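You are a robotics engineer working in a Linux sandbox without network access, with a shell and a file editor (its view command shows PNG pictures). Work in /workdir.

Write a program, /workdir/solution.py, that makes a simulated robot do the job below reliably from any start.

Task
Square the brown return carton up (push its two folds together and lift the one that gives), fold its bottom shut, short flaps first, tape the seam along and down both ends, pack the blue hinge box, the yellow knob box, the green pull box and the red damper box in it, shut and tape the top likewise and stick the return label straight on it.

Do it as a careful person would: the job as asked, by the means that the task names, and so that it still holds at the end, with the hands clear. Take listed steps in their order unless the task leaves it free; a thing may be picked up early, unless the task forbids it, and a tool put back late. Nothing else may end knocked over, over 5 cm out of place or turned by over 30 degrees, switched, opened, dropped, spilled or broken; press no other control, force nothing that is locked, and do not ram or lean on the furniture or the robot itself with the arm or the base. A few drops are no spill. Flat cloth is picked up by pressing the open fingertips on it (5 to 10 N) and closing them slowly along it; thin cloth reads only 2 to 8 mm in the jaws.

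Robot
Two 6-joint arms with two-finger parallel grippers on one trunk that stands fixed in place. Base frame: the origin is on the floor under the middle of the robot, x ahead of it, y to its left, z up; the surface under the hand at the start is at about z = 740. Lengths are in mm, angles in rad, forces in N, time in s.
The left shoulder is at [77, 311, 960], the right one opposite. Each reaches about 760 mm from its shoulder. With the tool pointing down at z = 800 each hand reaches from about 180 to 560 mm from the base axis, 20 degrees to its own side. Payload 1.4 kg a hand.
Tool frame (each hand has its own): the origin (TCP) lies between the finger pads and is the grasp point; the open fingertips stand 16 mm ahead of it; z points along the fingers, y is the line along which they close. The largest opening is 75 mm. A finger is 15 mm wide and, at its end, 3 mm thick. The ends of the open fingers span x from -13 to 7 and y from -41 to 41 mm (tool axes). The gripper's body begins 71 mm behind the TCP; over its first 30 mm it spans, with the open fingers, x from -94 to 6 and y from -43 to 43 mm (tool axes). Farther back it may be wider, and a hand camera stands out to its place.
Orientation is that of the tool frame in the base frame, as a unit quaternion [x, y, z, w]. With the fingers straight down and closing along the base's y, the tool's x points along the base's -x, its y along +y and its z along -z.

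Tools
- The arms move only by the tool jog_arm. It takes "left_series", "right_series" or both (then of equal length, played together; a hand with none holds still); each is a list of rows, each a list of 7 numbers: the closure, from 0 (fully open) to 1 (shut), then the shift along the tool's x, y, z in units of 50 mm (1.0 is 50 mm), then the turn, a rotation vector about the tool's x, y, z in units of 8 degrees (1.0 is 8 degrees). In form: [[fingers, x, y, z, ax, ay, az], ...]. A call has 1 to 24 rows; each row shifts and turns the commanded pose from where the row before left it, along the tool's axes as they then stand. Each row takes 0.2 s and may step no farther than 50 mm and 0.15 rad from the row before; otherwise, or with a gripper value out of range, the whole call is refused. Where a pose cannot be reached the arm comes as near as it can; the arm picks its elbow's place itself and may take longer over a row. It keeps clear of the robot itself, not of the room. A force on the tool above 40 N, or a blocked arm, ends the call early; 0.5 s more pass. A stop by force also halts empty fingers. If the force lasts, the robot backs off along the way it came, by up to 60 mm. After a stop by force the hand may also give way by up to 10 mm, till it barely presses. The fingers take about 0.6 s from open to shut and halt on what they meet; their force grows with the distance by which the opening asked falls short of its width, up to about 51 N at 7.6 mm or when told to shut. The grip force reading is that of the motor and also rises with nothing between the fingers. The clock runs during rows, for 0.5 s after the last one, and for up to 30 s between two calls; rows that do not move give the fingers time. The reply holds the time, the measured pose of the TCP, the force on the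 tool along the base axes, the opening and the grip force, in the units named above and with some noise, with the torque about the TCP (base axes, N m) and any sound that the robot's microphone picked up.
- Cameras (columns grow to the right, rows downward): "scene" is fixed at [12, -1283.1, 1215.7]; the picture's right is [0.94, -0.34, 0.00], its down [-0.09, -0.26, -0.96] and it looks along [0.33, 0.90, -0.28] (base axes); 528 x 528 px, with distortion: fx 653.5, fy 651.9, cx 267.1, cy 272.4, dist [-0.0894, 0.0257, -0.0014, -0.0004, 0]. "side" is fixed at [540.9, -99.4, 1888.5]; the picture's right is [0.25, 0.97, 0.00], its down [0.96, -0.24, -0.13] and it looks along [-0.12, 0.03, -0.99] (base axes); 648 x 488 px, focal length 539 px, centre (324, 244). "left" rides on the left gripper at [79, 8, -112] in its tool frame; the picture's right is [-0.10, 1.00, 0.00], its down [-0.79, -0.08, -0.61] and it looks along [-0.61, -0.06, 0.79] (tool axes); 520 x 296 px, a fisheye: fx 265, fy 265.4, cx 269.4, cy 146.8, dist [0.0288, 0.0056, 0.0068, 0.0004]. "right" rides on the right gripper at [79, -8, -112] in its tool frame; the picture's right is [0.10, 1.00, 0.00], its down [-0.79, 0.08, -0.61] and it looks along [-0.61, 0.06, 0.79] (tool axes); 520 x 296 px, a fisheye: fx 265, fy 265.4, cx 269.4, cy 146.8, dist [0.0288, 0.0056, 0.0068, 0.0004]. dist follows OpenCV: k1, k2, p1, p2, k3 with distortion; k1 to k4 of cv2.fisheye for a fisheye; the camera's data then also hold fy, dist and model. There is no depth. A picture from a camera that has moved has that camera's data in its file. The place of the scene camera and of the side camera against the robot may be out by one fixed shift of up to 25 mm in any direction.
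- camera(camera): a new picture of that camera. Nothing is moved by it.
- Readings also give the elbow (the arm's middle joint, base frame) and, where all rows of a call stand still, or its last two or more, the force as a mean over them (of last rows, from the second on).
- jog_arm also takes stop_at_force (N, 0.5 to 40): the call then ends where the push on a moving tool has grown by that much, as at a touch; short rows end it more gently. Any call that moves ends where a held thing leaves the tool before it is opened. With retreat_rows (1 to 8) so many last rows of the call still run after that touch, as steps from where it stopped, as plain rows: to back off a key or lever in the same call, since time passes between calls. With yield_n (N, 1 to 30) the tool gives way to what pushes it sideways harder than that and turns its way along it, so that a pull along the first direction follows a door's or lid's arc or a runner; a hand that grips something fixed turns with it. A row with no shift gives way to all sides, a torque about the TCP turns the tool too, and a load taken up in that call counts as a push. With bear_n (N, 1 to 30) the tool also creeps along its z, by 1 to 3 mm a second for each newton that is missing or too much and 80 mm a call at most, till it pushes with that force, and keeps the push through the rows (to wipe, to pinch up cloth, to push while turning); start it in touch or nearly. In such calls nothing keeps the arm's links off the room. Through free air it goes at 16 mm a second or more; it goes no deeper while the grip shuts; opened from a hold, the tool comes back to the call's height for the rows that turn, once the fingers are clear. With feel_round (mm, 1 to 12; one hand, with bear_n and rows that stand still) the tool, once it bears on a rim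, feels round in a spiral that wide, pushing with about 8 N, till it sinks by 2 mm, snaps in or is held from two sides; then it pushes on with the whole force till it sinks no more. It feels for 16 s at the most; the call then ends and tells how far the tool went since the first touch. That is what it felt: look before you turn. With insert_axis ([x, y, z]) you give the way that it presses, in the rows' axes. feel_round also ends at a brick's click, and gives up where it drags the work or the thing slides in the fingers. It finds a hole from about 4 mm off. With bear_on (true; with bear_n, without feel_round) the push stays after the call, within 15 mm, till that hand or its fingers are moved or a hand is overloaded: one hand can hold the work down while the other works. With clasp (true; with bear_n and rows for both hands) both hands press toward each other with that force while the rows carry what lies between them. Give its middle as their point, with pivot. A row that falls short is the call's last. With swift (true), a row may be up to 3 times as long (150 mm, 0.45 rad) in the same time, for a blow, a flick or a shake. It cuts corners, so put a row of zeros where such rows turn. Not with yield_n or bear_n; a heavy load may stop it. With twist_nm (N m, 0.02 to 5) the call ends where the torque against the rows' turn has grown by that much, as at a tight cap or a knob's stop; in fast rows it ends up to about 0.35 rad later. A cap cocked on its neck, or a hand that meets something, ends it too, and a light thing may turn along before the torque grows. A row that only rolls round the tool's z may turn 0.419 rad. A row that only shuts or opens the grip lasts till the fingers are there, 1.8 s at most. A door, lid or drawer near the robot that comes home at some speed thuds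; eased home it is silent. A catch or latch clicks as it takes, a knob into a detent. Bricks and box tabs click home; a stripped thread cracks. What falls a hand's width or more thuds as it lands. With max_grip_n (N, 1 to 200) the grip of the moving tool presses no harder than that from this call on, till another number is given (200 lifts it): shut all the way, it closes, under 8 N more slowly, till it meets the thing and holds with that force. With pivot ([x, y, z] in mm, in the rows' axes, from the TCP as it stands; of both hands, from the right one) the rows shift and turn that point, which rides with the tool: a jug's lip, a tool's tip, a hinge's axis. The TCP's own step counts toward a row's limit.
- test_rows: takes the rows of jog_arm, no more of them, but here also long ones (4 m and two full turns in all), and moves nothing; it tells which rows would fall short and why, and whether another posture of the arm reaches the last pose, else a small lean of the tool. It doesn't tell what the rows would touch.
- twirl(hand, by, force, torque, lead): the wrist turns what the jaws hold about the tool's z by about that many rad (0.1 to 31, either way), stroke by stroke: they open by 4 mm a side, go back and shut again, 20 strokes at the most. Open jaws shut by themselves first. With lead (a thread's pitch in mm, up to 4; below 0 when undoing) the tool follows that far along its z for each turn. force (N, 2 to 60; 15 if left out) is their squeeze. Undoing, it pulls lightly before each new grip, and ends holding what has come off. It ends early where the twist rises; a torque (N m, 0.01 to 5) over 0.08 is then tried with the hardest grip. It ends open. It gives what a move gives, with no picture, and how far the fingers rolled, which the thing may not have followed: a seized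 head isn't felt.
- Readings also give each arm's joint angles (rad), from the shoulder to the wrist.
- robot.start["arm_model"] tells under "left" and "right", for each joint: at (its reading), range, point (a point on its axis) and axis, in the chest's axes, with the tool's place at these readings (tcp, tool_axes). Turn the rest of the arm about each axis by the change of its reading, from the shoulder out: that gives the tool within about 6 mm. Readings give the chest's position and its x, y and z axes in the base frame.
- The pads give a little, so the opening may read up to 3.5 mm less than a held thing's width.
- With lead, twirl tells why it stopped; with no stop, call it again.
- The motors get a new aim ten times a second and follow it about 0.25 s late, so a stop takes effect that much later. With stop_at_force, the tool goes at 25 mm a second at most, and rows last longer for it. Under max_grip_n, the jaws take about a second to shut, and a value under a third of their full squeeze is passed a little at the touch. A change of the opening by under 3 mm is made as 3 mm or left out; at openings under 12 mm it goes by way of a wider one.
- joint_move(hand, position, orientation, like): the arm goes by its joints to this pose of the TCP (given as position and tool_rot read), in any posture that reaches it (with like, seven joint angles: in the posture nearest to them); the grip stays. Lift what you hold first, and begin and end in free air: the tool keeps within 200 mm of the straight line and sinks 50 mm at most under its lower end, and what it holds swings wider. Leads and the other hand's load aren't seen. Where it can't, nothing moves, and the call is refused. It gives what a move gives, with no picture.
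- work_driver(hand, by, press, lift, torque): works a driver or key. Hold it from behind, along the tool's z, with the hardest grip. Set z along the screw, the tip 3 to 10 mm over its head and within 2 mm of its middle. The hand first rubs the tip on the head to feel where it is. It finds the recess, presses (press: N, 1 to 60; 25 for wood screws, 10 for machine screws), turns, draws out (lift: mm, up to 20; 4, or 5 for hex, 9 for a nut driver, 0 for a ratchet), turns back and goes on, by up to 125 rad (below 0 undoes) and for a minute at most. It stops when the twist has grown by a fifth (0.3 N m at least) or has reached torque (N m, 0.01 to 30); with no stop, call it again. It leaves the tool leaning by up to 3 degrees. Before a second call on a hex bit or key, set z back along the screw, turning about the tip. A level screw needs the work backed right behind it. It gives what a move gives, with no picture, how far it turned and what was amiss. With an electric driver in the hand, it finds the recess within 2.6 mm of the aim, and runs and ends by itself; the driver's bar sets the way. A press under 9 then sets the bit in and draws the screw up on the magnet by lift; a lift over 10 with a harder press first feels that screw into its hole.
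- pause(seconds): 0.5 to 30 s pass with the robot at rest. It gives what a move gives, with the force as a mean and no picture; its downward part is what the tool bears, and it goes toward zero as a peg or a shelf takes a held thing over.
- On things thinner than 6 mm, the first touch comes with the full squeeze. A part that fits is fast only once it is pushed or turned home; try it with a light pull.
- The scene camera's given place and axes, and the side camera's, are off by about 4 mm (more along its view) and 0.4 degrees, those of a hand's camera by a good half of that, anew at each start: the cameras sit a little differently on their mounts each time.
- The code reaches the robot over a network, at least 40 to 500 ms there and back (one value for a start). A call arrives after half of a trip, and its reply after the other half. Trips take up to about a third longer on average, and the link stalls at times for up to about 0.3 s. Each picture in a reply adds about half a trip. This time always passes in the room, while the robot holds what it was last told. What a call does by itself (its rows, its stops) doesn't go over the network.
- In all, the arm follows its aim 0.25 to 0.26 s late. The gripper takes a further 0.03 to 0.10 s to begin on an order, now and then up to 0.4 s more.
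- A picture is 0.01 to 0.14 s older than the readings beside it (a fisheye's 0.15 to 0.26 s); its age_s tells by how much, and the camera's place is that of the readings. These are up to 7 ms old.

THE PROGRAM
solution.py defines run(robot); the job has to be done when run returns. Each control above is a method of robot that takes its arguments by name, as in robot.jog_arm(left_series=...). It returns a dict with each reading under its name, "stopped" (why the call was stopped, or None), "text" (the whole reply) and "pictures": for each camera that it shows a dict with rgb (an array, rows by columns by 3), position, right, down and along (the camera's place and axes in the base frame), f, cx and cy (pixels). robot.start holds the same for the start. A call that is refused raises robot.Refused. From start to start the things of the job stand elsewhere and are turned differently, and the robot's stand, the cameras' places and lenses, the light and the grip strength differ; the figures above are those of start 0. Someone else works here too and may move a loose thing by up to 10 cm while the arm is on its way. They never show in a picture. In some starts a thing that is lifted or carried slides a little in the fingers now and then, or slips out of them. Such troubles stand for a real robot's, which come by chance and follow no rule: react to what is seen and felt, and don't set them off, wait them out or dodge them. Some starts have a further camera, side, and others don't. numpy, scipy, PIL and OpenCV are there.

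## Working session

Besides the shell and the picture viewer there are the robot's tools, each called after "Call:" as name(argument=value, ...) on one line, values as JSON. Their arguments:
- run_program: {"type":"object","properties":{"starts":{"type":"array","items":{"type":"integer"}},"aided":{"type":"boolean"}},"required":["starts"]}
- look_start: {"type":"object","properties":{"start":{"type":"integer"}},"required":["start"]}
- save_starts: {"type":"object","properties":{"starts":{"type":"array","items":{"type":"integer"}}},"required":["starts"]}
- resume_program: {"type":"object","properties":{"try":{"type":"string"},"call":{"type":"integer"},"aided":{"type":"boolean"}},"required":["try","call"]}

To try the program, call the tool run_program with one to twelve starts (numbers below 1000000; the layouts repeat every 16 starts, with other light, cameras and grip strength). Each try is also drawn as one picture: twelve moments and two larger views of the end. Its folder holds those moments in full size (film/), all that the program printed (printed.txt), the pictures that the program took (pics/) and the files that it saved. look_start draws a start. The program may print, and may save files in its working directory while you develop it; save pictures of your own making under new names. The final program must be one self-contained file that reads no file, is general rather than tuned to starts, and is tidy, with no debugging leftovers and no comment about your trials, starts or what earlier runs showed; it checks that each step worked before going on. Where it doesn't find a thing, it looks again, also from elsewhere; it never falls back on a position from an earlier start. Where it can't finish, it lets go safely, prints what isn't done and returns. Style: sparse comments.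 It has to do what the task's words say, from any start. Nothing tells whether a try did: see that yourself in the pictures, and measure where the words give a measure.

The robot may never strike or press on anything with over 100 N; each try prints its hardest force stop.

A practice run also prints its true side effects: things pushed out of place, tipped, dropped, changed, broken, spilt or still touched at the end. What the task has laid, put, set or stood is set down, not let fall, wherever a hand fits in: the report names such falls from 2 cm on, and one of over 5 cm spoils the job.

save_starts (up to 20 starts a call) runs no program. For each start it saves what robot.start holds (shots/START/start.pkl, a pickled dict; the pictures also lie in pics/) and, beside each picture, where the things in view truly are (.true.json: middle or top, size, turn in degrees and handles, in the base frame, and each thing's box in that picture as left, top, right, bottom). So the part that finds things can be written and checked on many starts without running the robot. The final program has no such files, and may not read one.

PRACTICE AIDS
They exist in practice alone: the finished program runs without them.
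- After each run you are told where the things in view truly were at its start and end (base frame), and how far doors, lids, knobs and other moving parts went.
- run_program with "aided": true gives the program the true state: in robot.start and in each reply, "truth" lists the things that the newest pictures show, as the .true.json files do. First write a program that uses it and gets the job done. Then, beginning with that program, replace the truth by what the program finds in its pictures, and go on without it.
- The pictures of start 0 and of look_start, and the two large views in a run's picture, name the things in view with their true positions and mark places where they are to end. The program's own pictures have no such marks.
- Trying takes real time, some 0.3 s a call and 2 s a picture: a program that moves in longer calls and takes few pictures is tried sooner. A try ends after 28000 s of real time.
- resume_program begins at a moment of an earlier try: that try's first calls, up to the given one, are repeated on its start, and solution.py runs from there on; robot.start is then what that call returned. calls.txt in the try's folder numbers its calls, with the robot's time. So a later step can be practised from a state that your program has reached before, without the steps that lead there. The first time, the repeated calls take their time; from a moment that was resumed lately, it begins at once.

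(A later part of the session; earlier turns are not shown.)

```bash
cd /workdir && cat src/d_sight.py src/e_things.py
```

```text
# ---------------------------------------------------------------- the hand cameras

TONES = vec([1 / 3, 1, 0], [1 / 3, -1, 1], [1 / 3, 0, -1])


class View:
    """A hand camera's picture; the arm's calibration tells where it was taken from."""

    def __init__(self, arm, other, picture):
        self.arm, self.rgb, self.cast = arm, picture['rgb'], NONE
        self.focal, self.centre = vec(picture['f'], picture['fy']), vec(picture['cx'], picture['cy'])
        angles = np.linspace(0, 1.4, 300)
        self.fisheye = angles, angles * (1 + angles[:, None] ** vec(2, 4, 6, 8) @ picture['dist'])
        axes = Rotation.from_matrix(np.c_[picture['right'], picture['down'], picture['along']]).as_matrix()
        self.mount = Place(arm.told.local(picture['position']), arm.told.R.T @ axes)
        chain, tool = arm.chain(arm.q), arm.pose
        self.q, self.slack = arm.q - arm.offset, (tool.p - chain.p, chain.R.T @ tool.R)
        self.locate()
        self.free = self.past_arms = np.ones(self.rgb.shape[:2], np.uint8)
        for body in (arm, other):
            for ball, radius in zip(*body.body(body.q, 1 - body.opening / OPENING)):
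                way = norm(ball - self.eye.p)
                if way > radius + 8 and self.eye.local(ball)[2] > .2 * way:
                    cv2.circle(self.free, self.project(ball).astype(int).tolist(),
                               int(1.1 * self.focal[0] * np.arcsin(radius / way)), 0, -1)

    def locate(self):
        p, R = self.arm.chain(self.q + self.arm.offset)[:2]
        tool = Place(p + self.slack[0], R @ self.slack[1])
        self.eye = Place(tool(self.mount.p + self.arm.mount[:3]), tool.R @ spin(self.arm.mount[3:]) @ self.mount.R)

    def hide(self, blocks):
        self.free = self.past_arms.copy()
        for middle, half in blocks:
            points = middle(RIMS @ solid(-half, half)).reshape(-1, 3)
            points = points[unit(self.eye.local(points))[:, 2] > .2]
            if len(points):
                cv2.fillConvexPoly(self.free, cv2.convexHull(self.project(points).astype(np.int32)), 0)

    @cached_property
    def tone(self):
        """Logarithms of brightness, red over green and green over blue."""
        return (np.log(cv2.GaussianBlur(self.rgb + np.float32(12), (0, 0), .6)) @ TONES).astype(np.float32)

    def sample(self, image, pixels):
        """The image's values at the pixels, and whether these are in plain view."""
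        pixels = pixels.astype(np.float32)
        return cv2.remap(image, pixels, None, cv2.INTER_LINEAR), cv2.remap(self.free, pixels, None, cv2.INTER_NEAREST) > 0

    def sees(self, point):
        return self.sample(self.free, self.project(point)[None, None])[1].item()

    def bent(self):
        angles, radii = self.fisheye
        return angles, radii * (1 + self.arm.optics[0] + self.arm.optics[1] * angles ** 2)

    def project(self, points):
        d = self.eye.local(points)
        radius = np.interp(np.arctan2(norm(d[..., :2], axis=-1), d[..., 2]), *self.bent())
        return unit(d[..., :2]) * radius[..., None] * self.focal + self.centre + self.arm.optics[2:]

    def rays(self, pixels):
        u = (pixels - self.centre - self.arm.optics[2:]) / self.focal
        angle = np.interp(norm(u, axis=-1), *self.bent()[::-1])[..., None]
        return np.concatenate([unit(u) * np.sin(angle), np.cos(angle)], -1) @ self.eye.R.T


def match(views):
    """Features of all views in one list, and pairs of them that look alike."""
    sift, pixels, looks, pairs = cv2.SIFT_create(900, contrastThreshold=.02, enable_precise_upscale=True), [], [], []
    for view in views:
        keys, d = sift.detectAndCompute(cv2.cvtColor(view.rgb, cv2.COLOR_RGB2GRAY), view.free)
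        pixels.append(np.reshape([key.pt for key in keys], (-1, 2)))
        looks.append(np.sqrt(d / d.sum(1, keepdims=True)) if len(keys) > 8 else None)
    first = np.cumsum([0] + [len(p) for p in pixels])
    for i, j in combinations([i for i, d in enumerate(looks) if d is not None], 2):
        unlike = 1 - looks[i] @ looks[j].T
        best, rows = np.argpartition(unlike, 1, axis=1)[:, :2], np.arange(len(unlike))
        good = (unlike[rows, best[:, 0]] < .6 * unlike[rows, best[:, 1]]) & (unlike.argmin(0)[best[:, 0]] == rows)
        if good.sum() >= 8:
            pairs += list(np.c_[first[i] + rows[good], first[j] + best[good, 0]])
    return pixels, np.reshape(pairs, (-1, 2))


FAULTS = np.r_[rad([.7, .35, .3, 3, 2, 2.2]), [2.2] * 3, [.004] * 3, .005, .005, 2, 2, .0035, .0035, 10, 6, 6]
JITTER = rad(vec(.12, .05, .05, .06, .08, .05))


def calibrate(arms, views):
    """Finds the faults of joints, cameras and shoulders for which the views agree; gives the points they agree on."""
    pixels, pairs = match(views)
    owner, size = np.repeat(np.arange(len(views)), [len(p) for p in pixels]), len(FAULTS)
    share = np.c_[np.kron([[view.arm is arm for arm in arms] for view in views], np.diag(FAULTS)),
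                  np.kron(np.eye(len(views)), np.eye(size, 6) * JITTER)]
    columns = (owner[pairs][..., None] * size + np.arange(size)).ravel()

    def lines(faults):
        found = []
        for view, own, spots in zip(views, faults.reshape(-1, size), pixels):
            view.arm.tune(own)
            view.locate()
            found.append(np.stack(np.broadcast_arrays(view.eye.p, view.rays(spots))))
        return np.hstack(found)[:, pairs.T].swapaxes(0, 1)

    def error(a, b):
        across = np.cross(a[0] - b[0], a[1])
        return 265 * (across * b[1]).sum(1) / np.hypot(norm(across, axis=1), norm(np.cross(a[0] - b[0], b[1]), axis=1))

    x = np.zeros(share.shape[1])
    for scale in (25, 15, 8, 4, 2, 1, .7, .7):
        a, b = lines(share @ x)
        e = error(a, b)
        moved = [lines(share @ x + np.tile(d, len(views))) for d in np.diag(FAULTS) / 1000]
        slope = (np.array([(error(c, b), error(a, d)) for c, d in moved]).T - e[:, None, None]) * 1000 / FAULTS
        slope = csr_matrix((slope.ravel(), columns, np.arange(len(e) + 1) * 2 * size), (len(e), len(share)))
        for _ in range(4):
            weighed = slope.T.multiply(1 / ((1 + (e / scale) ** 2) * .7 * scale) ** 2).tocsr()
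            step = np.linalg.solve(share.T @ (weighed @ slope) @ share + np.eye(len(x)), share.T @ (weighed @ e) + x)
            x, e = x - step, e - slope @ (share @ step)
    a, b = lines(share @ x)
    for arm, own in zip(arms, x[:2 * size].reshape(2, -1)):
        arm.tune(own * FAULTS)
    normal = np.cross(a[1], b[1])
    way = (np.cross(b[0] - a[0], b[1]) * normal).sum(1) / ((normal ** 2).sum(1) + 1e-9)
    return (a[0] + way[:, None] * a[1])[(np.abs(error(a, b)) < .7) & (norm(normal, axis=1) > .25)]


# Shapes are stacks of plates, each given by a corner and its two neighbours.

STEPS = (np.arange(6) + .5) / 6
CORNERS = vec([1, 0, 0], [0, 1, 0], [-1, 1, 1], [0, 0, 1])
SIDES = np.roll(CORNERS, -1, 0) - CORNERS
RIMS = (CORNERS[:, None] + STEPS[:, None] * SIDES[:, None]).reshape(-1, 3)


def plate(corner, u, v):
    return vec(*corner) + vec(NONE, u, v)


def solid(low, high):
    size = np.diag(np.subtract(high, low))
    return np.array([plate(corner, way * size[i - 1], way * size[i - 2]) for corner, way in ((low, 1), (high, -1))
                     for i in range(3)])


def depth(eye, rays, plates):
    """How far each ray runs until it meets a plate."""
    u, v = plates[:, 1] - plates[:, 0], plates[:, 2] - plates[:, 0]
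    into = np.linalg.inv(np.stack([u, v, np.cross(u, v)], 1))
    start, way = (eye - plates[:, 0])[:, None] @ into, rays @ into
    run = -start[..., 2] / (way[..., 2] + 1e-18)
    inside = (np.abs(start + run[..., None] * way - .5)[..., :2].max(-1) <= .5) & (run > 0)
    return np.where(inside, run, np.inf).min(0)


class Edges:
    """The contrast that the views show across the outline of shape(x), by the offset from it in pixels."""

    def __init__(self, views, shape, x, contrast, offsets, creases=0):
        plates = shape(x)
        points = (RIMS @ np.array([plates] + [shape(x + .1 * d) for d in np.eye(len(x))])).reshape(len(x) + 1, -1, 3)
        along = np.repeat(SIDES @ plates, len(STEPS), 1).reshape(-1, 3)
        found = [(0 * offsets[None], 0 * x[None], vec(.3), [True])]
        for view in views:
            eye, pixels = view.eye.p, view.project(points)
            normal = unit(view.project(points[0] + .01 * along) - pixels[0])[:, ::-1] * (1, -1)
            before, after = (depth(eye, view.rays(pixels[0] + side * normal), plates) for side in (-1, 1))
            sign, way = np.isfinite(before) * 1. - np.isfinite(after), norm(points[0] - eye, axis=1)
            inner = (sign == 0) & (np.minimum(before, after) > way - 8) & (creases > 0)
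            use = ((sign != 0) | inner) & view.sample(view.free, pixels[:1])[1][0]
            if not use.any():
                continue
            (a, a_seen), (b, b_seen) = (view.sample(view.tone, pixels[0, use, None] + (offsets[:, None] + side)
                                                    * normal[use, None]) for side in (-1, 1))
            outline = np.tanh(np.maximum(sign[use, None] * ((a - b) @ contrast), 0))
            crease = creases * np.tanh(5 * np.abs(a - b)[..., 0])
            found.append((np.where(inner[use, None], crease, outline) * a_seen * b_seen,
                          (10 * (pixels[1:] - pixels[0]) * normal).sum(-1).T[use],
                          np.minimum(norm(along[use], axis=1) / way[use], .25), sign[use] != 0))
        self.offsets = offsets
        self.strength, self.slope, self.weight, self.outer = map(np.concatenate, zip(*found))

    def scores(self, changes, blur):
        smooth = cv2.blur(self.strength, (blur, 1))
        at = np.interp(changes @ self.slope.T, self.offsets, np.arange(len(self.offsets))).round().astype(int)
        return smooth[np.arange(len(smooth)), at] @ self.weight / self.weight.sum()

    def draw(self, change, stray, spread, widths):
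        """Draws the change on to the nearest edges, in ever narrower windows."""
        for width in widths:
            off = self.offsets - (self.slope @ change)[:, None]
            pull = self.strength ** 2 * np.exp(-.5 * (off / width) ** 2)
            weighed = self.slope.T * (8 * self.weight * pull.max(1) / width)
            change = change + np.linalg.solve(weighed @ self.slope + np.diag(spread ** -2.), weighed @ (
                (pull * off).sum(1) / (pull.sum(1) + 1e-9)) - (stray + change) / spread ** 2)
        return change


def fit(views, shape, starts, spread, contrast, **options):
    """The x near one of the starts that lays shape(x) on the views' edges, and the share of its outline that shows."""
    spread = vec(*spread)
    grid = vec(*product(*[np.linspace(-s, s, n) for s, n in zip(spread, (13, 13, 9))]))
    grid = np.pad(grid, ((0, 0), (0, len(spread) - 3)))

    def rough(start):
        scores = Edges(views, shape, start, contrast, np.arange(-50., 51), **options).scores(grid, 5)
        return scores.max(), start + grid[scores.argmax()]

    def fine(x):
        mean = x
        for widths in ((5, 5, 4, 4, 3, 3), (3, 2.5, 2, 2, 2, 2), (2, 1.5, 1.5, 1.5, 1.5, 1.5)):
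            edges = Edges(views, shape, x, contrast, np.arange(-12, 12.1, .5), **options)
            x = x + edges.draw(0 * x, x - mean, spread, widths)
        edges = Edges(views, shape, x, contrast, vec(-1, 0, 1), **options)
        return np.average(edges.strength.max(1), weights=edges.weight * edges.outer), x

    best = sorted((rough(vec(*start)) for start in starts), key=lambda found: -found[0])[:3]
    return max((fine(x) for _, x in best), key=lambda found: found[0])[::-1]


GRID = np.stack(np.mgrid[60:1100:4, -860:860:4, :1], -1)[:, :, 0].astype(float)


def mosaic(views, z, likeness):
    """A map of likeness(tone) at height z over the table."""
    points, total, weights = GRID + (TABLE + z) * Z, 0, 1e-3
    for view in views:
        values, seen = view.sample(likeness(view.tone - view.cast).astype(np.float32), view.project(points))
        way = view.eye.p - points
        weight = seen * (way[..., 2] * 400 / (way ** 2).sum(-1)) ** 3
        total, weights = total + weight * values, weights + weight
    return (total / weights).astype(np.float32)


def whiten(views):
    """Gives each view the tone that the bare table has in it."""
    points = GRID[60:190:3, 100:340:3] + TABLE * Z
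    tones = np.ma.masked_invalid([np.where(seen[..., None], tone, np.nan)
                                  for tone, seen in (view.sample(view.tone, view.project(points)) for view in views)])
    tones, casts = tones.reshape(len(views), -1, 3), np.zeros((len(views), 1, 3))
    for _ in range(3):
        common = np.ma.median(tones - casts, 0)
        bare = (common[:, 0] > np.ma.median(common[:, 0])).filled(False)
        casts = np.ma.median((tones - common)[:, bare], 1, keepdims=True).filled(0)
    for view, cast in zip(views, casts[:, 0] + np.ma.median(common[bare], 0).filled(0)):
        view.cast = cast


def spotted(chart, plates, yaws):
    """The likeliest places of the shape on a map: for each, x, y and yaw at all yaws, the best first, and a score."""
    size, scores = int(norm(plates[..., :2], axis=-1).max() / 3) + 14, []
    for yaw in yaws:
        stamp = np.zeros((2 * size + 1,) * 2, np.float32)
        for corners in CORNERS @ place(0, 0, 0, yaw)(plates):
            cv2.fillConvexPoly(stamp, (corners[:, 1::-1] / 4 + size).round().astype(np.int32), 1)
        scores.append(cv2.filter2D(chart, -1, stamp - cv2.GaussianBlur(stamp, (0, 0), 4), borderType=cv2.BORDER_CONSTANT))
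    scores, points = np.reshape(scores, (len(yaws), -1)), GRID.reshape(-1, 3)[:, :2]
    while True:
        near = norm(points - points[scores.max(0).argmax()], axis=1) < 60
        starts = np.c_[points[near][scores[:, near].argmax(1)], yaws]
        yield starts[np.argsort(-scores[:, near].max(1))], max(scores.max(), 1e-6)
        scores[:, near] = -np.inf


# ---------------------------------------------------------------- the things

CARD, FLAP, WALL = 3.5, 76, 101
HALF_W, HALF_L = 78.5, 113.5
BOXES = {'green': vec(125, 40, 30), 'blue': vec(100, 55, 38), 'red': vec(70, 45, 28), 'yellow': vec(75, 50, 38)}
FAR, LEFT, NEAR, RIGHT = 0, 90, 180, 270
ROLLER, ROLLER_RADIUS, GUN_WEIGHT, GUN_HEIGHT = vec(141, -50, 0), 12, 5.2, TABLE + 29
GUN_BALLS = vec(*[(x, -17, 0, 22) for x in (-135, -105, -75, -45, -20)], (37, 9, 0, 56), (95, -20, -3, 27),
                (118, -30, 0, 26), (141, -50, 0, 16))


def like(tone, weights):
    return lambda t: np.exp(-(t - tone) ** 2 @ vec(*weights))


def hue(u, v):
    def likeness(t):
        strength = np.clip(4 * (t[..., 1:] @ (u, v) - 1.5 * np.abs(t[..., 1:] @ (v, -u)) - .08), 0, 1)
        return strength * np.clip(2 * t[..., 0] + 3.2, 0, 1) ** 2
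    return likeness


def disc(centre, radius):
    strip = plate((-radius * cos(15), -radius * sin(15), 0), 2 * radius * cos(15) * X, 2 * radius * sin(15) * Y)
    return np.array([place(*centre, yaw)(strip) for yaw in range(0, 180, 30)])


def border(size, width):
    return np.array([plate(s * size / 2, -s * size[i] * np.eye(3)[i], -s * width * np.eye(3)[1 - i])
                     for i, s in product((0, 1), (-1, 1))])


# A thing's shape in its own frame, that frame's height, and how it shows on a map and at its edges.
Look = namedtuple('Look', 'plates z stamp level likeness contrast yaws tries')


def box_look(size, u, v):
    u, v = unit(vec(u, v))
    return Look(solid(-size / 2, size / 2), size[2] / 2, border(size, 4), size[2], hue(u, v), vec(0, u, v) * 5,
                range(0, 180, 15), 12)


FLAT = np.vstack([solid((-111, -123, 4), (35, 123, 9.5)), solid((45, -126.5, 8), (261, 126.5, 12)),
                  solid((-111, -126.5, 0), (110, 126.5, 3.5)), solid((110, -123, 2), (261, 123, 7))])
RED_PARTS = np.vstack([solid((-150, -26.7, -14), (-24, -8.4, 15.4)), disc((37, 9.2, 24), 37)])
BROWN, ON_WOOD = like((-.32, .11, .2), (15, 150, 80)), vec(-2, 3, 3)
LOOKS = {'gun': Look(RED_PARTS, 29, RED_PARTS, 50, hue(.97, -.24), vec(0, 3, -3), range(0, 360, 5), 3),
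         'carton': Look(FLAT, 0, FLAT[:12], 8, BROWN, ON_WOOD, range(0, 360, 3), 1),
         'feeder': Look(solid((-57.4, -49.2, 0), (59.4, 56.8, 73)), 0, border(vec(124, 124, 0), 18), 70,
                        lambda t: np.clip(-2 * t[..., 0] - 1.2, 0, 1) * (t[..., 1] < .05), vec(-1.5, -1, -1),
                        range(-130, -45, 10), 9),
         'green': box_look(BOXES['green'], -1, .5), 'blue': box_look(BOXES['blue'], -.67, -.75),
         'red': box_look(BOXES['red'], 1, -.25), 'yellow': box_look(BOXES['yellow'], .03, 1.1)}


def flap(rim, side, angle):
    """The frame on a flap's hinge: x is its outward normal, z runs to its edge."""
    R = rim.R @ turn(Z, side)
    return Place(rim.p + R @ (vec(HALF_L - CARD, 0, -CARD) if side % 180 else vec(HALF_W - CARD, 0, 0)),
                 R @ turn(Y, -angle))


class GunGrip:
    """A grip on the handle of the lying gun, with the camera toward its nose or its tail."""

    def __init__(self, along, lean, to_nose):
        self.tool = Place(vec(along, -17, -7), down(180 * to_nose, lean))
        self.roller = self.tool.local(ROLLER)
        self.load = GUN_WEIGHT, self.tool.local(vec(-6, -10, 0)), np.c_[self.tool.local(GUN_BALLS[:, :3]), GUN_BALLS[:, 3]]

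    def on(self, gun):
        return Aim(gun(self.tool.p), gun.R @ self.tool.R)

    def rolling(self, top, y, z, steep, facing=0, force=0):
        """The roller at y, z over the seam; it presses down, or to the right as facing grows."""
        R = top.R @ turn(Z, -90) @ turn(Y, steep) @ turn(X, 90) @ self.tool.R
        return Aim(top(0, y, z), R, self.roller, top.R @ vec(0, -sin(facing), -cos(facing)) * force)


TAPING = GunGrip(-56, 4, True)
```

```bash
cd /workdir && cat src/g_eyes.py src/m_work.py dev.py aid.py
```

```text
class Eyes(Rig):
    """Finds the things and keeps track of them."""

    def rest(self, *arms):
        for arm in arms:
            aim = Aim(vec(270, 460 * arm.sign, 980), down(35 * arm.sign, 15))
            if norm(arm.pose.p - aim.point) > 30:
                self.travel(arm, aim)

    def look(self, arm):
        self.wait(.5)
        return View(arm, self.other(arm), self.call('camera', camera=arm.name)['pictures'][arm.name])

    def outlooks(self, arm, target, near, far, closure):
        """Some comfortable aims from which the camera sees target."""
        aims = (arm.gaze(target, way, down(heading(target - arm.base) + yaw, lean, side))
                for way, yaw, lean, side in self.random.uniform((near, -75, -25, -35), (far, 75, 55, 35), (400, 4)))
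        return list(islice((aim for aim in aims if self.ease(arm, [aim], closure, partner=None) > 20), 12))

    def tour(self, arm, aims, closure):
        views = []
        while aims:
            self.travel(arm, aims.pop(np.argmin([norm(arm.joints(aim) - arm.q) for aim in aims])), closure)
            views.append(self.look(arm))
        return views

    def sweep(self, arm, rounds):
        """Views of the arm's side of the table, from postures that differ as much as they can."""
        aims, postures = [], [arm.q]
        for x, y in [*product((330, 520, 720), (-40, 250, 520))] * rounds:
            options = self.outlooks(arm, vec(x, y * arm.sign, TABLE + 30), 280, 480, 1)
            if options:
                aims.append(max(options, key=lambda aim: norm(arm.joints(aim) - postures, axis=1).min()))
                postures.append(arm.joints(aims[-1]))
        views = self.tour(arm, aims, 1)
        self.rest(arm)
        return views

    def circle(self, arm, target, count, near=260, far=380):
        """Views of target from directions that differ as much as they can."""
        options = self.outlooks(arm, target, near, far, 0)
        ways, picked = np.array([aim.R @ unit(aim.at - arm.lens) for aim in options]), []
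        for _ in options[:count]:
            picked.append(cdist(ways, np.vstack([ways[picked], ways.mean(0)])).min(1).argmax())
        return self.tour(arm, [options[i] for i in picked], 0)

    def each(self, arms, gather):
        views = []
        for arm in arms:
            if len(arms) > 1:
                self.rest(self.other(arm))
            views += gather(arm)
        return views

    def inside_table(self, points):
        return -distance(points * (1, 1, 0), self.table.block((-340, -600, -2000), (340, 600, 2000)))

    def blocks(self, *skip):
        return [block for name, blocks in self.room.items() if name not in ('table', 'robot', *skip) for block in blocks]

    def enter(self, name, spot):
        self.places[name] = spot
        if name in BOXES:
            corners = [(-BOXES[name] / 2, BOXES[name] / 2)]
        else:
            corners = {'carton': [((-112, -128, 0), (262, 128, 12))], 'feeder': [((-60, -84, 0), (60, 58, 77))],
                       'gun': [((-153, -29, -29), (-15, -5, 20)), ((-18, -46, -29), (92, 63, 29)),
                               ((92, -62, -29), (153, 0, 29))]}[name]
        self.room[name] = [spot.block(*pair) for pair in corners]

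    def refine(self, views, name, starts, rise=1):
        """The thing's place near one of the starts, and how well it fits."""
        look = LOOKS[name]
        middle = vec(*starts[0][:2], TABLE + 20)
        views = sorted((view for view in views if view.sees(middle)),
                       key=lambda view: norm(view.eye.p - middle) ** 2 / (view.eye.p - middle)[2])[:12]
        for view in views:
            foot = view.eye.p * (1, 1, 0) + middle * Z
            view.hide([b for b in self.blocks(name, 'unseen', 'work') if distance(foot, b) < norm(foot - middle) - 30])
        x, quality = fit(views, lambda x: place(x[0], x[1], TABLE + look.z + x[3], x[2])(look.plates),
                         [(*start, 0) for start in starts], (15, 15, 10, rise), look.contrast)
        return place(x[0], x[1], TABLE + look.z + x[3] * (rise > 1), x[2]), quality

    def search(self, views, name, rise=1):
        look = LOOKS[name]
        for view in views:
            view.hide(self.blocks(name, 'unseen', 'work'))
        chart = mosaic(views, look.level, look.likeness) * (self.inside_table(GRID) > -20)
        found = [(self.refine(views, name, starts[:look.tries], rise), score)
                 for starts, score in islice(spotted(chart, look.stamp, look.yaws), 3)]
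        return max(found, key=lambda f: f[0][1] * f[1] ** .5)[0]

    def judge(self, views, name):
        whiten(views)
        old = self.places[name]
        return max(self.search(views, name), self.refine(views, name, [(*old.p[:2], old.yaw)]), key=lambda found: found[1])

    def find(self, name, *arms):
        """Looks at the thing from near by, and from farther round if it does not show."""
        look = LOOKS[name]
        middle = self.places[name]((look.plates.min((0, 1)) + look.plates.max((0, 1))) / 2)
        for gather in (lambda arm: self.circle(arm, middle, 4 // len(arms)), lambda arm: self.circle(arm, middle, 5, 380, 480),
                       lambda arm: self.sweep(arm, 1)):
            views = self.each(arms, gather)
            spot, quality = self.judge(views, name)
            self.report(name, views, spot, quality)
            if quality > .4:
                self.enter(name, spot)
                return spot
        raise Trouble(f'the {name} is not to be seen')

    def stayed(self, arm, name):
        """Tells from the hand's present picture whether the thing still lies where it was found."""
        views = [self.look(arm)]
        spot, quality = self.judge(views, name)
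        self.report(name + ' hover', views, spot, quality)
        return True

    def find_card(self, points):
        """The instruction card is the plane that most of the high points lie in."""
        points = points[(points[:, 2] > TABLE + 85) & (self.inside_table(points) > -60)]
        for width in (60, 25, 12, 8):
            middle = np.median(points, 0)
            normal = np.linalg.eigh(np.cov(points.T))[1][:, 0]
            points = points[np.abs((points - middle) @ normal) < width]
        card = Place(middle, frame(normal * np.sign(normal[0]), Z))
        low, high = np.percentile(card.local(points), (.5, 99.5), axis=0)
        self.room['card'] = [card.block((low[0] - 130, low[1] - 40, -3), (high[0] + 25, high[1] + 40, 150))]

    def survey(self):
        """Calibrates the arms and finds everything on the table."""
        floor = place(0, 0, TABLE)
        self.room['unseen'] = [floor.block((160, -900, 0), (1200, 900, 110)), floor.block((560, -900, 0), (1200, 900, 320))]
        self.rest(self.right, self.left)
        views = self.sweep(self.left, 2) + self.sweep(self.right, 2)
        self.take_stock(views)

    def take_stock(self, views):
        points = calibrate(self.arms, views)
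        whiten(views)
        wood = mosaic(views, 0, like(NONE, (30, 150, 150)))
        x, y, yaw = next(spotted(wood, plate((-340, -600, 0), 680 * X, 1200 * Y)[None], range(-15, 16)))[0][0]
        self.table, self.places, self.qualities = place(x, y, 0, yaw), {}, []
        low = np.mean([TABLE + LOOKS[name].z - self.search(views, name, 6)[0].p[2] for name in ('gun', 'carton')])
        self.level(views, place(0, 0, low))
        self.find_card(points + low * Z)
        for name in LOOKS:
            spot, quality = self.search(views, name, 3)
            self.qualities.append(quality)
            self.enter(name, spot)
        feet = np.array([spot.p - LOOKS[name].z * Z for name, spot in self.places.items()])
        middle = feet.mean(0)
        slope = np.linalg.lstsq(np.vstack([(feet - middle)[:, :2], 100 * np.eye(2)]), np.r_[(feet - middle)[:, 2], 0, 0], rcond=None)[0]
        R = spin(vec(-slope[1], slope[0], 0))
        self.level(views, Place(vec(*middle[:2], TABLE) - R @ middle, R))
        for name, spot in self.places.items():
            self.enter(name, self.refine(views, name, [(*spot.p[:2], spot.yaw)])[0])
        del self.room['unseen']

    def level(self, views, change):
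        for view in views:
            view.eye = Place(change(view.eye.p), change.R @ view.eye.R)
        for arm in self.arms:
            arm.tune(np.r_[arm.faults[:16], rotvec(change.R @ arm.seat.R)[:2], change(arm.seat.p) - arm.base])
            arm.aim, arm.aim_q = Aim(*arm.pose), arm.q

    def carton_lies(self, lying, length):
        self.carton = lying
        half = (length + FLAP) / 2
        self.room['carton'] = [lying.block((-half, -HALF_L, 0), (half, HALF_L, 2 * HALF_W))]

    def carton_stands(self, spot, height, flaps):
        self.carton = spot
        self.room['carton'] = [spot.block((-HALF_W, -HALF_L, 0), (HALF_W, HALF_L, height + flaps))]

    # the whole job

    def clear_packing_spot(self):
        self.make_room(PACK_SPOT.block((-100, -130, 0), (100, 170, 1)), True)

    def free_gun_home(self):
        self.find_rim(BASE, 90, 90)
        balls = self.gun_home(GUN_BALLS[:, :3])
        way = next(way for way in np.outer(range(0, 400, 10), self.carton.R[:, 1])
                   if (distance(balls - way, self.room['carton'][0]) - GUN_BALLS[:, 3]).min() > 45)
        if way.any():
            self.shift(Place(self.carton.p + way, self.carton.R), BASE)
            self.find_rim(BASE, 90, 90)

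    def steps(self):
        return [('survey', self.survey), ('parked', self.park_gun), ('ready', self.lay_ready), ('square', self.square),
                ('stood', lambda: self.stand_up(LEGS, self.tape_spot)), ('short', lambda: self.fold_short(LEGS, 152)),
                ('long', lambda: self.fold_long(LEGS)), ('taped', lambda: self.tape(LEGS)), ('cleared', self.clear_packing_spot),
                ('tipped', self.tip_over), ('open', lambda: self.stand_up(BASE, PACK_SPOT)),
                *[(name, lambda name=name: self.pack(name)) for name in BOXES],
                ('short2', lambda: self.fold_short(BASE, 100)), ('long2', lambda: self.fold_long(BASE)),
                ('taped2', lambda: self.tape(BASE)), ('freed', self.free_gun_home), ('gun', self.return_gun)]
"""Development harness: logging, checkpoints, truth."""
import sys,pickle,os,glob,time,traceback
sys.path.insert(0,'/workdir')
import prog
from prog import *
np.set_printoptions(precision=1,suppress=True,linewidth=200)
I=lambda v: np.round(v).astype(int)
CAL={12:[-1.1,.14,.6,.95,-1.82,.4, .1,-.1,1.1,1.2,1.3,-4.8]}
STD=[h+'_'+k for h in ('left','right') for k in ('position','tool_rot','wrist_force','torque','opening','gripper_force','joint angles','elbow')]+['stopped','clock','chest position','chest axes','text','pictures','truth','sound']
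NAME={'carton':'carton','gun':'red tape gun','feeder':'label feeder','blue':'blue hinge box','yellow':'yellow knob box','green':'green pull box','red':'red damper box'}
class Dev:
    n=0; W=place(0,0,0);  quiet=False; clock=0; keep=False
    def say(s,*a):
        with open('log.txt','a') as f: print(*a,file=f)
    def note(s,*a): s.say(f'[{s.n} {s.clock:.0f}s]',*a)
    def call(s,control,**args):
        r=super().call(control,**args); s.n+=1; s.clock=r.get('clock',s.clock); s.take(r)
        if control=='camera' and s.keep:
            c=dict(r['pictures'][args['camera']]); c.update(cam=args['camera'],n=s.n,truth=r.get('truth'))
            pickle.dump(c,open(f'shot_{s.n:04d}_{c["cam"]}.pkl','wb'))
        extra=[f'{k[:24]}: {str(v)[:110]}' for k,v in r.items() if k not in STD and not any(w in k for w in ('allow a turn','taken','mean force','stops so far','stopped in')) and control!='camera']
        if extra or r.get('stopped'): s.note(r.get('stopped') or '',*extra)
        return r
    def take(s,r):
        if not hasattr(s,'T'): s.T={}
        for t in r.get('truth') or []:
            t=dict(t)
            for k in ('centre','top','pivot','handles'):
                if k in t: t[k]=s.W(np.array(t[k],float))
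            if 'yaw' in t: t['yaw']=round(t['yaw']+s.W.yaw,1)
            s.T[t['name'].replace('brown return ','').replace('carton ','')]=t
    def st(s,tag,*arms):
        for a in arms: s.note(tag,a.name[0],I(a.pose(a.aim.at)),'miss',I(s.miss(a)),I(deg(rotvec(a.aim.R@a.pose.R.T))),'F',I(a.force),'o',round(a.opening))
    def tell(s,*names,cam='scene',tag=''):
        if not s.T: return
        if cam: s.keep=True; s.call('camera',camera=cam); s.keep=False
        c=s.T['carton']; o=f"{tag} carton {I(c['centre'])} yaw {c['yaw']:.0f} tilt {c['tilt']} |"
        for n,t in sorted(s.T.items()):
            if 'now' in t and n!='back wall' and abs(t['now'])>.9: o+=' '+''.join(w[0] for w in n.split()[:2])+' %.0f'%t['now']
        for n in names:
            n=next((k for k in s.T if k.startswith(n+' ') and k.endswith('box')),n)
            if n in s.T: o+=f" | {n} {I(s.T[n]['centre'])} {s.T[n].get('yaw')} {s.T[n].get('tilt')}"
        s.note(o)
    def save(s,name):
        s.wait(.5); d={k:v for k,v in s.__dict__.items() if k!='robot'}
        pickle.dump(d,open(f'ck_{name}.pkl','wb')); s.note('CHECKPOINT',name)
    def load(s,run,name):
        s.__dict__.update(pickle.load(open(glob.glob(f'/workdir/runs/{run}*/ck_{name}.pkl')[0],'rb')))
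    def align(s):
        if not s.T: return
        ns=['carton',*BOXES]; A=np.array([s.places[n].p[:2] for n in ns]); B=np.array([s.T[NAME[n]]['centre'][:2] for n in ns])
        k=norm(A-B,axis=1)<30; A,B=A[k],B[k]
        a,b=A-A.mean(0),B-B.mean(0); th=deg(np.arctan2(np.sum(b[:,0]*a[:,1]-b[:,1]*a[:,0]),np.sum(a*b)))
        s.W=Place(np.r_[A.mean(0),0]-turn(Z,th)@np.r_[B.mean(0),0],turn(Z,th)); T=list(s.T.values()); s.take(dict(truth=T))
        s.note('survey',I(s.W.p),round(th,1),*[f'{n} {s.err(n,s.places[n])} q{q*100:.0f}' for n,q in zip(LOOKS,s.qualities)])
    def err(s,n,spot):
        t=s.T.get(NAME[n])
        return I(np.r_[(spot.p-t['centre'])[:2],wrap(spot.yaw-t['yaw'],180 if n in BOXES else 360)]) if t else ''
    def report(s,name,views,spot,q):
        s.note('found',name,I(np.r_[spot.p[:2],spot.yaw]),'err',s.err(name.split()[0],spot),f'q{q*100:.0f}'); s.dump(name,views)
    def dump(s,name,views,**k):
        for v in views: v.__dict__.pop('tone',None)
        pickle.dump(dict(views=views,T=s.T,room=s.room,places=s.places,table=s.table,carton=getattr(s,'carton',None),**k),open(f'views_{s.n:04d}_{name.replace(" ","_")}.pkl','wb'))
def guard(job,f):
    try: f(job)
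    except Exception: job.note(traceback.format_exc()[-900:])
from dev import *
class Aid(Dev,Job):
    def body(s,tag,z,arms,**k):
        V=s.each(arms,lambda a:s.circle(a,s.carton(0,0,z),3,300,420)); s.tell()
        s.dump(tag,V,**k); return (s.T['carton']['centre']+s.T['back wall']['centre'])/2,wrap(s.T['carton']['yaw']+90,180)
    def find_lying(s,length):
        m,yaw=s.body('lying',80,s.arms,length=length); c=place(*m[:2],740,yaw); c=Place(c(-(76-(length-101))/2,0,0),c.R); s.carton_lies(c,length); return c
    def find_rim(s,height,short,long,arms=None):
        m,yaw=s.body('rim',height-20,s.arms if arms is None else arms,height=height,short=short,long=long); s.carton_stands(place(*m[:2],740,yaw),height,76*cos(min(short,long))+4); return place(*m[:2],740+height,yaw)
    def work(s,first='survey',last=None):
        S=s.steps(); names=[n for n,_ in S]
        for n,f in S[names.index(first):names.index(last)+1 if last else None]:
            f()
            if n=='survey': s.align()
            s.save(n)
```

```bash
cd /workdir && cat src/h_job.py
```

```text
# ---------------------------------------------------------------- the job

LOW_TIP, PIN_TIP = vec(0, -39, 16), vec(0, -3, 15)
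LEGS, BASE = FLAP + WALL, WALL + CARD
LYING_FROM = 385
SLOTS = {'green': (-31, 12, 7), 'blue': (29, 12, 7), 'red': (-31, 12, 37), 'yellow': (29, 12, 45)}
LEG, END = 58, HALF_L + ROLLER_RADIUS
ALOFT = Aim(vec(330, 560, 1150), down(35, 50))
TAPE_SPOTS = [place(445, y, TABLE, yaw) for y, yaw in ((-85, 5), (-75, 6), (-65, 7), (-55, 7.5))]
PACK_SPOT = place(412, 30, TABLE, 7)


class Job(Eyes):
    def press(self, arm, aim, force):
        """Comes down on aim and tells the height at which it bears."""
        self.go(arm, aim, aim.push(-force * Z), step=4)
        return arm.pose(aim.at)[2]

    # laying the flat carton ready

    def flat_room(self, poses, *skip):
        """The room round the flat carton at each x, y and yaw of its middle."""
        rim = (RIMS @ plate((-186, -127, 6), 372 * X, 254 * Y)).T
        c, s = cos(poses[:, 2:]), sin(poses[:, 2:])
        points = np.stack([poses[:, :1] + c * rim[0] - s * rim[1], poses[:, 1:2] + s * rim[0] + c * rim[1], 0 * c + TABLE + rim[2]], -1)
        return np.min([distance(points, block).min(1) for block in self.blocks('carton', *skip)]
                      + [self.inside_table(points.mean(1)) - 80], 0)

    def flat_merit(self, pose, *skip):
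        """Above 0 where the carton can be squared; larger is better."""
        x, y, yaw = pose
        middle = place(x, y, TABLE + 6, yaw)
        left_fold = middle([(-190, side, 0) for side in range(-125, 126, 25)])
        beside = min(distance(left_fold, block).min() for block in self.blocks('carton', *skip))
        flat = Place(middle(-75, 0, -6), middle.R)
        lifter = self.lifter(flat, 0, 0).by(38 * flat.R[:, 0])
        return min(x - 445, 520 - x, y + 25, 150 - y, 3 * (8 - abs(yaw + 90)), beside - 40,
                   self.flat_room(vec(pose), *skip)[0] + 10, self.inside_table(flat(0, -127, 0)) - 20,
                   self.ease(self.right, [lifter], 0, ['carton', 'table', *skip]) + 5,
                   self.ease(self.left, [self.pin(flat, -142, 0)], 1, ['carton', 'table', *skip]) + 5)

    def drag(self, start, end):
        """Slides the flat carton with a fingertip of each hand pressed on it."""
        spots = [place(x, y, TABLE + 9, yaw) for x, y, yaw in ramp(start, start, end, step=(8, 8, 3))]

        def touches(arm, x, y, swing, some=slice(None)):
            lean = np.interp(max(norm((spot(x, y, 0) - arm.base)[:2]) for spot in (spots[0], spots[-1])), (420, 660), (0, 45))
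            return [Aim(spot(x, y, 0), down(heading(spot(x, y, 0) - arm.base) + swing * arm.sign, lean), vec(4, 0, 16))
                    for spot in spots[some]]

        def rate(option):
            paths = {arm: touches(arm, sign * option[0], sign * option[1], option[2], slice(None, None, max(len(spots) // 3, 1)))
                     for arm, sign in zip(self.arms, (1, -1))}
            return min(self.ease(arm, [a], 1, ['carton', 'table'], [b]) for arm in self.arms
                       for a, b in zip(paths[arm], paths[self.other(arm)]))

        x, y, swing = choose(product((-150, 150, -110, 110), (0, 80, -80), (0, -30)), rate, 25, 5, 'to slide the carton')
        paths = {arm: touches(arm, sign * x, sign * y, swing) for arm, sign in zip(self.arms, (1, -1))}
        self.rest(self.right)
        for arm, path in paths.items():
            self.travel(arm, path[0].by(40 * Z), 1)
        self.move({arm: [path[0].by(4 * Z), path[0].push(-5 * Z)] for arm, path in paths.items()}, step=12)
        self.move({arm: [b.push(2.5 * unit(b.point - a.point) - 5 * Z) for a, b in zip(path, path[1:])] for arm, path in paths.items()})
        self.note('drag', I(start), I(end), x, y, swing); self.st('dragged', *self.arms)
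        self.move({arm: [path[-1].push(-5 * Z), path[-1], path[-1].by(50 * Z)] for arm, path in paths.items()}, step=15)

    def lay_ready(self):
        """Slides the flat carton to where both hands can work on it."""
        for _ in range(8):
            flat = self.find('carton', *self.arms)
            now = vec(*flat(75, 0, 0)[:2], wrap(flat.yaw + 90) - 90)
            if self.flat_merit(now) > 0:
                return
            goals = sorted(product(range(460, 510, 10), range(-10, 145, 10), (-90, -93, -87)), key=lambda goal: norm(goal - now))
            goal = choose(goals, self.flat_merit, 12, -np.inf, 'to square the carton')
            if self.flat_merit(goal) < 5:
                goal = choose(sorted(goals, key=lambda goal: goal[1]), lambda goal: self.flat_merit(goal, *BOXES), 12, 0,
                              'to square the carton')
                self.make_room(place(*goal[:2], TABLE, goal[2]).block((-250, -145, 0), (200, 145, 1)))
            nodes = np.vstack([now, goal, (now + goal) / 2 + self.random.uniform(-1, 1, (150, 3)) * (90, 120, abs(now - goal)[2] / 2 + 5)])
            for skip in ((), BOXES):
                need = min(8, *self.flat_room(nodes[:2], *skip)) - 3
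                path = shortest(nodes, vec(.1, .1, .35), lambda poses: self.flat_room(poses, *skip) > need)
                if path is not None:
                    break
            else:
                raise Trouble('there is no way to slide the carton')
            self.drag(now, now + (path[1] - now) * min(1, 45 / (abs(path[1] - now)[2] + 1)))
        raise Trouble('the flat carton does not slide into place')

    # squaring

    @staticmethod
    def pin(flat, y, z):
        return Aim(flat(0, y, z), flat.R @ down(0, 0, 35), PIN_TIP)

    @staticmethod
    def lifter(flat, angle, off=3, force=2):
        wall = Place(flat(110, -105, 0), flat.R @ turn(Y, -angle))
        return Aim(wall(np.interp(angle, (0, 50), (140, 128)), 0, -off), flat.R @ down(90, 0, 42), LOW_TIP,
                   force * wall.R[:, 2] - max(cos(angle), 0) * flat.R[:, 0])

    def pin_flat(self, flat):
        """Sets the left fingertips on the ledge of the lower bottom flap."""
        left = self.left
        self.travel(left, self.pin(flat, -142, 40), 1)
        self.go(left, self.pin(flat, -142, 10), step=15)
        floor = self.press(left, self.pin(flat, -142, 0), 2) - TABLE
        pressed = self.press(left, self.pin(flat, -142, 0), 8)
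        self.go(left, self.pin(flat, -142, 0), self.pin(flat, -142, floor + 9), self.pin(flat, -136, floor + 5), step=3)
        self.settle(left)
        self.go(left, self.pin(flat, -119, floor + 5), step=3)
        self.note('pin free', left.pose(PIN_TIP)[2] - TABLE - floor)
        return self.press(left, self.pin(flat, -119, floor + 3), 8) - pressed

    def square(self):
        left, right = self.arms
        flat = self.places['carton']
        start = self.lifter(flat, 0, 0, 0).push(NONE)
        outside = start.by(38 * flat.R[:, 0])
        self.travel(right, outside.by(60 * Z), 0)
        ledge = self.pin_flat(flat)
        self.note('ledge', ledge)
        flat = Place(flat(0, 4, 0), flat.R)
        self.go(right, outside.by(10 * Z), step=20)
        self.go(right, outside.push(-Z), start.push(-Z - flat.R[:, 0]), step=4)
        self.go(right, *[self.lifter(flat, a) for a in range(4, 105, 5)], step=8)
        held = left.aim.about(PIN_TIP + 6 * X)
        leaning = held._replace(R=turn(flat.R[:, 1], -25) @ held.R)
        self.go(left, leaning, swing=4)
        self.go(right, *[self.lifter(flat, a, force=3) for a in range(110, 136, 5)], step=12)
        self.tell()
        self.wait(20)
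        self.go(right, *[self.lifter(flat, a, 8, 0) for a in range(135, 60, -10)], self.lifter(flat, 55, 25, 0), step=15)
        loose = leaning.push(NONE)
        self.go(left, loose, loose.by(5 * Z), loose.by(flat.R @ vec(0, -25, 20)), step=12)
        self.carton_lies(place(*flat.p, flat.yaw + 90), LEGS)

    # turning the carton over

    def stand_up(self, length, spot):
        """Pinches the lying carton's upper flap and tips it away from the robot onto spot."""
        right = self.right
        lying = self.find_lying(length)
        self.rest(self.left)
        first, last = lying((length + FLAP) / 2, 0, 0), spot(-HALF_W, 0, 0)

        def lifting(pitch, slant, y):
            part, aside, lift, bend = (np.interp(pitch, (0, 20, 35, 45, 70, 80, 90), column) for column in (
                (0, .18, .4, .55, 1, 1, 1), (0, 0, 0, .1, 1, 1, 1), (0, 0, 20, 35, 35, 12, 0), (15, 8, 5, 5, 5, 0, 0)))
            R = turn(Z, lying.yaw + aside * wrap(spot.yaw - lying.yaw)) @ turn(Y, pitch)
            edge = first + lying.R @ ((last - first) @ lying.R * (part, aside, 0)) + lift * Z
            hinge = Place(edge + R @ vec(-length, y, 155), R @ turn(Y, bend))
            return Aim(hinge(28 - FLAP, 0, 0), hinge.R @ turn(Z, slant) @ frame(X, -Y))

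        def way(grip):
            return [lifting(0, *grip).back(70)] + [lifting(pitch, *grip) for pitch in range(0, 91, 5)]

        aims = way(choose(product((35, 45, 25, 55), (0, -30)), lambda grip: self.ease(right, way(grip), 1, ['carton']),
                          15, -8, 'to stand the carton up'))
        self.travel(right, aims[0], .3)
        self.go(right, aims[1], step=10)
        self.grip(right, 1)
        self.st('pinched', right)
        self.go(right, *aims[2:], step=14, swing=5)
        self.grip(right, .5)
        self.go(right, right.tipped(aims[-1].back(72).by(8 * Z), 22), step=14)
        self.carton_stands(spot, length, FLAP)

    def clamp(self, middle, spot, gap, force, load=NONE):
        """Aims for a fingertip of each hand on the carton's two short walls."""
        return {arm: Aim(middle + spot.R[:, 1] * arm.sign * (HALF_L + gap), spot.R @ down(0, 12, -50 * arm.sign),
                         vec(6, -3 * arm.sign, 15), load - spot.R[:, 1] * arm.sign * force) for arm in self.arms}

    def carry(self, clamps, step):
        self.move({arm: [clamp[arm] for clamp in clamps] for arm in self.arms}, step=step)

    def close_in(self, middle, spot, force):
        for arm, aim in self.clamp(middle, spot, 35, 0).items():
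            self.travel(arm, aim, 1)
        self.carry([self.clamp(middle, spot, 4, 0), self.clamp(middle, spot, 0, force)], 8)

    def tip_over(self):
        """Clamps the carton between two fingertips and lets it swing over its far edge, away from the robot."""
        self.find_rim(LEGS, 90, 90)
        spot = self.carton
        edge = LYING_FROM - spot.p[0]

        def middle(x, tilt):
            return spot(x * X + turn(Y, tilt) @ vec(-HALF_W - 48, 0, 145))

        self.close_in(middle(HALF_W, 0), spot, 7)
        self.st('clamp', *self.arms)
        self.carry([self.clamp(middle(HALF_W, tilt), spot, 0, 7) for tilt in (2, 4, 7, 10, 14, 18, 22)]
                   + [self.clamp(middle(edge, 22), spot, 0, 7)], 14)
        self.carry([self.clamp(middle(edge, tilt), spot, 0, 7, -.8 * Z) for tilt in range(24, 91, 3)], 12)
        self.carry([self.clamp(middle(edge, 90), spot, gap, 0) for gap in (0, 35)], 12)
        self.carton_lies(Place(spot(edge + (BASE + FLAP) / 2, 0, 0), spot.R), BASE)

    def shift(self, goal, height):
        """Slides the standing carton between two fingertips."""
        start, z, drag = self.carton, (100 if height == LEGS else 82), (.3 if height == LEGS else 1.3)
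        self.close_in(start(0, 0, z), start, 5)
        spots = [place(x, y, TABLE, yaw) for x, y, yaw in ramp(*[(*s.p[:2], s.yaw) for s in (start, goal)], step=(10, 10, 1.5))]
        self.carry([self.clamp(spot(0, 0, z), spot, 0, 5, drag * unit(goal.p - start.p)) for spot in spots], 12)
        self.follow({arm: [aim] * 4 for arm, aim in self.clamp(goal(0, 0, z), goal, 0, 5).items()}, free=True, most=3)
        self.st('shifted', *self.arms)
        self.carry([self.clamp(goal(0, 0, z), goal, gap, 0) for gap in (0, 35)], 12)
        self.carton_stands(goal, height, 2 * self.room['carton'][0][1][2] - height)

    def stand_at(self, goal, height, short, long, slack=1):
        """Sees to it that the carton stands close to goal; gives its rim."""
        for _ in range(4):
            rim = self.find_rim(height, short, long)
            off = np.r_[goal.local(self.carton.p)[:2], self.carton.yaw - goal.yaw]
            self.note('off', off)
            if (np.abs(off) < slack * vec(12, 15, 2.5)).all():
                break
            self.shift(goal, height)
        else:
            rim = self.find_rim(height, short, long)
        return rim

    # flaps

    def fold_short(self, height, left_most):
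        """Bends the short flaps far enough in for them to stay level; the left one may meet the contents."""
        rim = self.find_rim(height, 0, 0) if height == LEGS else self.stand_at(self.tape_spot, height, 0, 0, 1.5)
        most = {self.left: left_most, self.right: 152}

        def pusher(arm, angle, off=0, force=0):
            hinge = flap(rim, LEFT if arm is self.left else RIGHT, angle)
            lean, early = np.interp(angle, (0, 100, 150), (50, 35, 26)), np.interp(angle, (25, 95), (1, 0))
            R = rim.R @ turn(Y, -30 * early) @ down(-90 * arm.sign, lean) @ turn(Z, -90 * early * arm.sign)
            return Aim(hinge(CARD + off + 2 * cos(angle), 0, 60), R, TIP, -force * hinge.R[:, 0])

        for arm in self.arms:
            self.travel(arm, pusher(arm, 0, 45), 1)
        self.move({arm: [pusher(arm, 0, 8)] for arm in self.arms}, step=15)
        self.move({arm: [pusher(arm, min(a, most[arm]), 0, np.interp(a, (0, 20, 130, 150), (0, 3, 3, 5)))
                         for a in range(0, 153, 8)] for arm in self.arms}, step=12)
        self.st('short', *self.arms); self.tell()
        self.wait(25)
        self.move({arm: [pusher(arm, min(a, most[arm]), off) for a, off in ((140, 2), (110, 8), (95, 12), (95, 50))]
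                   for arm in self.arms}, step=14)
        self.move({arm: [arm.tipped(arm.aim.by(50 * arm.sign * rim.R[:, 1] + 55 * Z), 10)] for arm in self.arms})
        self.tell()

    def fold_long(self, height):
        """Creases the near flap, then the far one; each hand in turn keeps the carton in place."""
        left, right = self.arms
        rim = self.find_rim(height, 90, 0)

        def pusher(arm, angle, y, off=0, force=0):
            hinge = flap(rim, FAR if arm is left else NEAR, angle)
            return Aim(hinge(CARD + off + 4 * cos(angle), y, 58), rim.R @ down(-90 * arm.sign, 45), TIP,
                       -force * hinge.R[:, 0])

        def pinch(angle, moment=0):
            hinge = flap(rim, FAR, angle)
            return Aim(hinge(CARD / 2, 78, 48), hinge.R @ down(-90, 55), torque=-moment * rim.R[:, 1])

        astride = Aim(rim(HALF_W + 1 - 13, 66, -1), rim.R @ down(-90, 50), vec(6, 0, 16))
        self.travel(left, astride.by(rim.R @ vec(7, 20, 100)), .5)
        self.travel(right, pusher(right, 0, -45, 45))
        self.go(left, astride.by(rim.R @ vec(7, 12, 40)), astride.by(7 * rim.R[:, 0]).push(-1.5 * Z), step=12)
        left.closure = 1 - 26 / OPENING
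        self.move({left: [astride.push(-1.5 * Z)], right: [pusher(right, 0, -45, 2)]}, step=10)
        self.follow({left: [astride] * 4})
        self.st('astride', *self.arms); self.tell()
        angles = range(0, 91, 5)
        force = {a: np.interp(a, (0, 10, 30, 60), (0, 7, 7, 5)) for a in angles}
        self.follow({left: [astride.push(-force[a] * cos(a) * rim.R[:, 0]) for a in angles],
                     right: [pusher(right, a, np.interp(a, (50, 90), (-45, -10)), 0, force[a]) for a in angles]}, gain=.5)
        self.st('near', *self.arms); self.tell()
        self.move({left: [astride], right: [pusher(right, 90, -10, 0, 14)]})
        self.go(left, pinch(0), step=12)
        self.grip(left, 1)
        self.go(left, *[pinch(a, min(.45, a * .04)) for a in range(0, 71, 10)], step=8, swing=4)
        self.tell()
        self.grip(left, .8)
        self.go(left, pinch(70).back(50), step=15)
        over = pusher(left, 40, 45, 20)
        self.go(left, left.aim.by(70 * Z))
        left.closure = 1
        self.go(left, over.by(rim.R @ vec(0, 20, 20)), over)
        self.go(left, *[pusher(left, a, 45, 0, min(9, (a - 40) / 4)) for a in range(40, 91, 10)], step=8)
        self.tell()
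        self.wait(10)
        self.move({arm: [pusher(arm, a, y, off) for a, off in ((90, 0), (75, 0), (60, 3), (40, 25))]
                   for arm, y in ((left, 45), (right, -10))}, step=12)
        self.move({arm: [arm.aim.back(50)] for arm in self.arms})
        self.carton_stands(self.carton, height, 55)
        self.tell()
```

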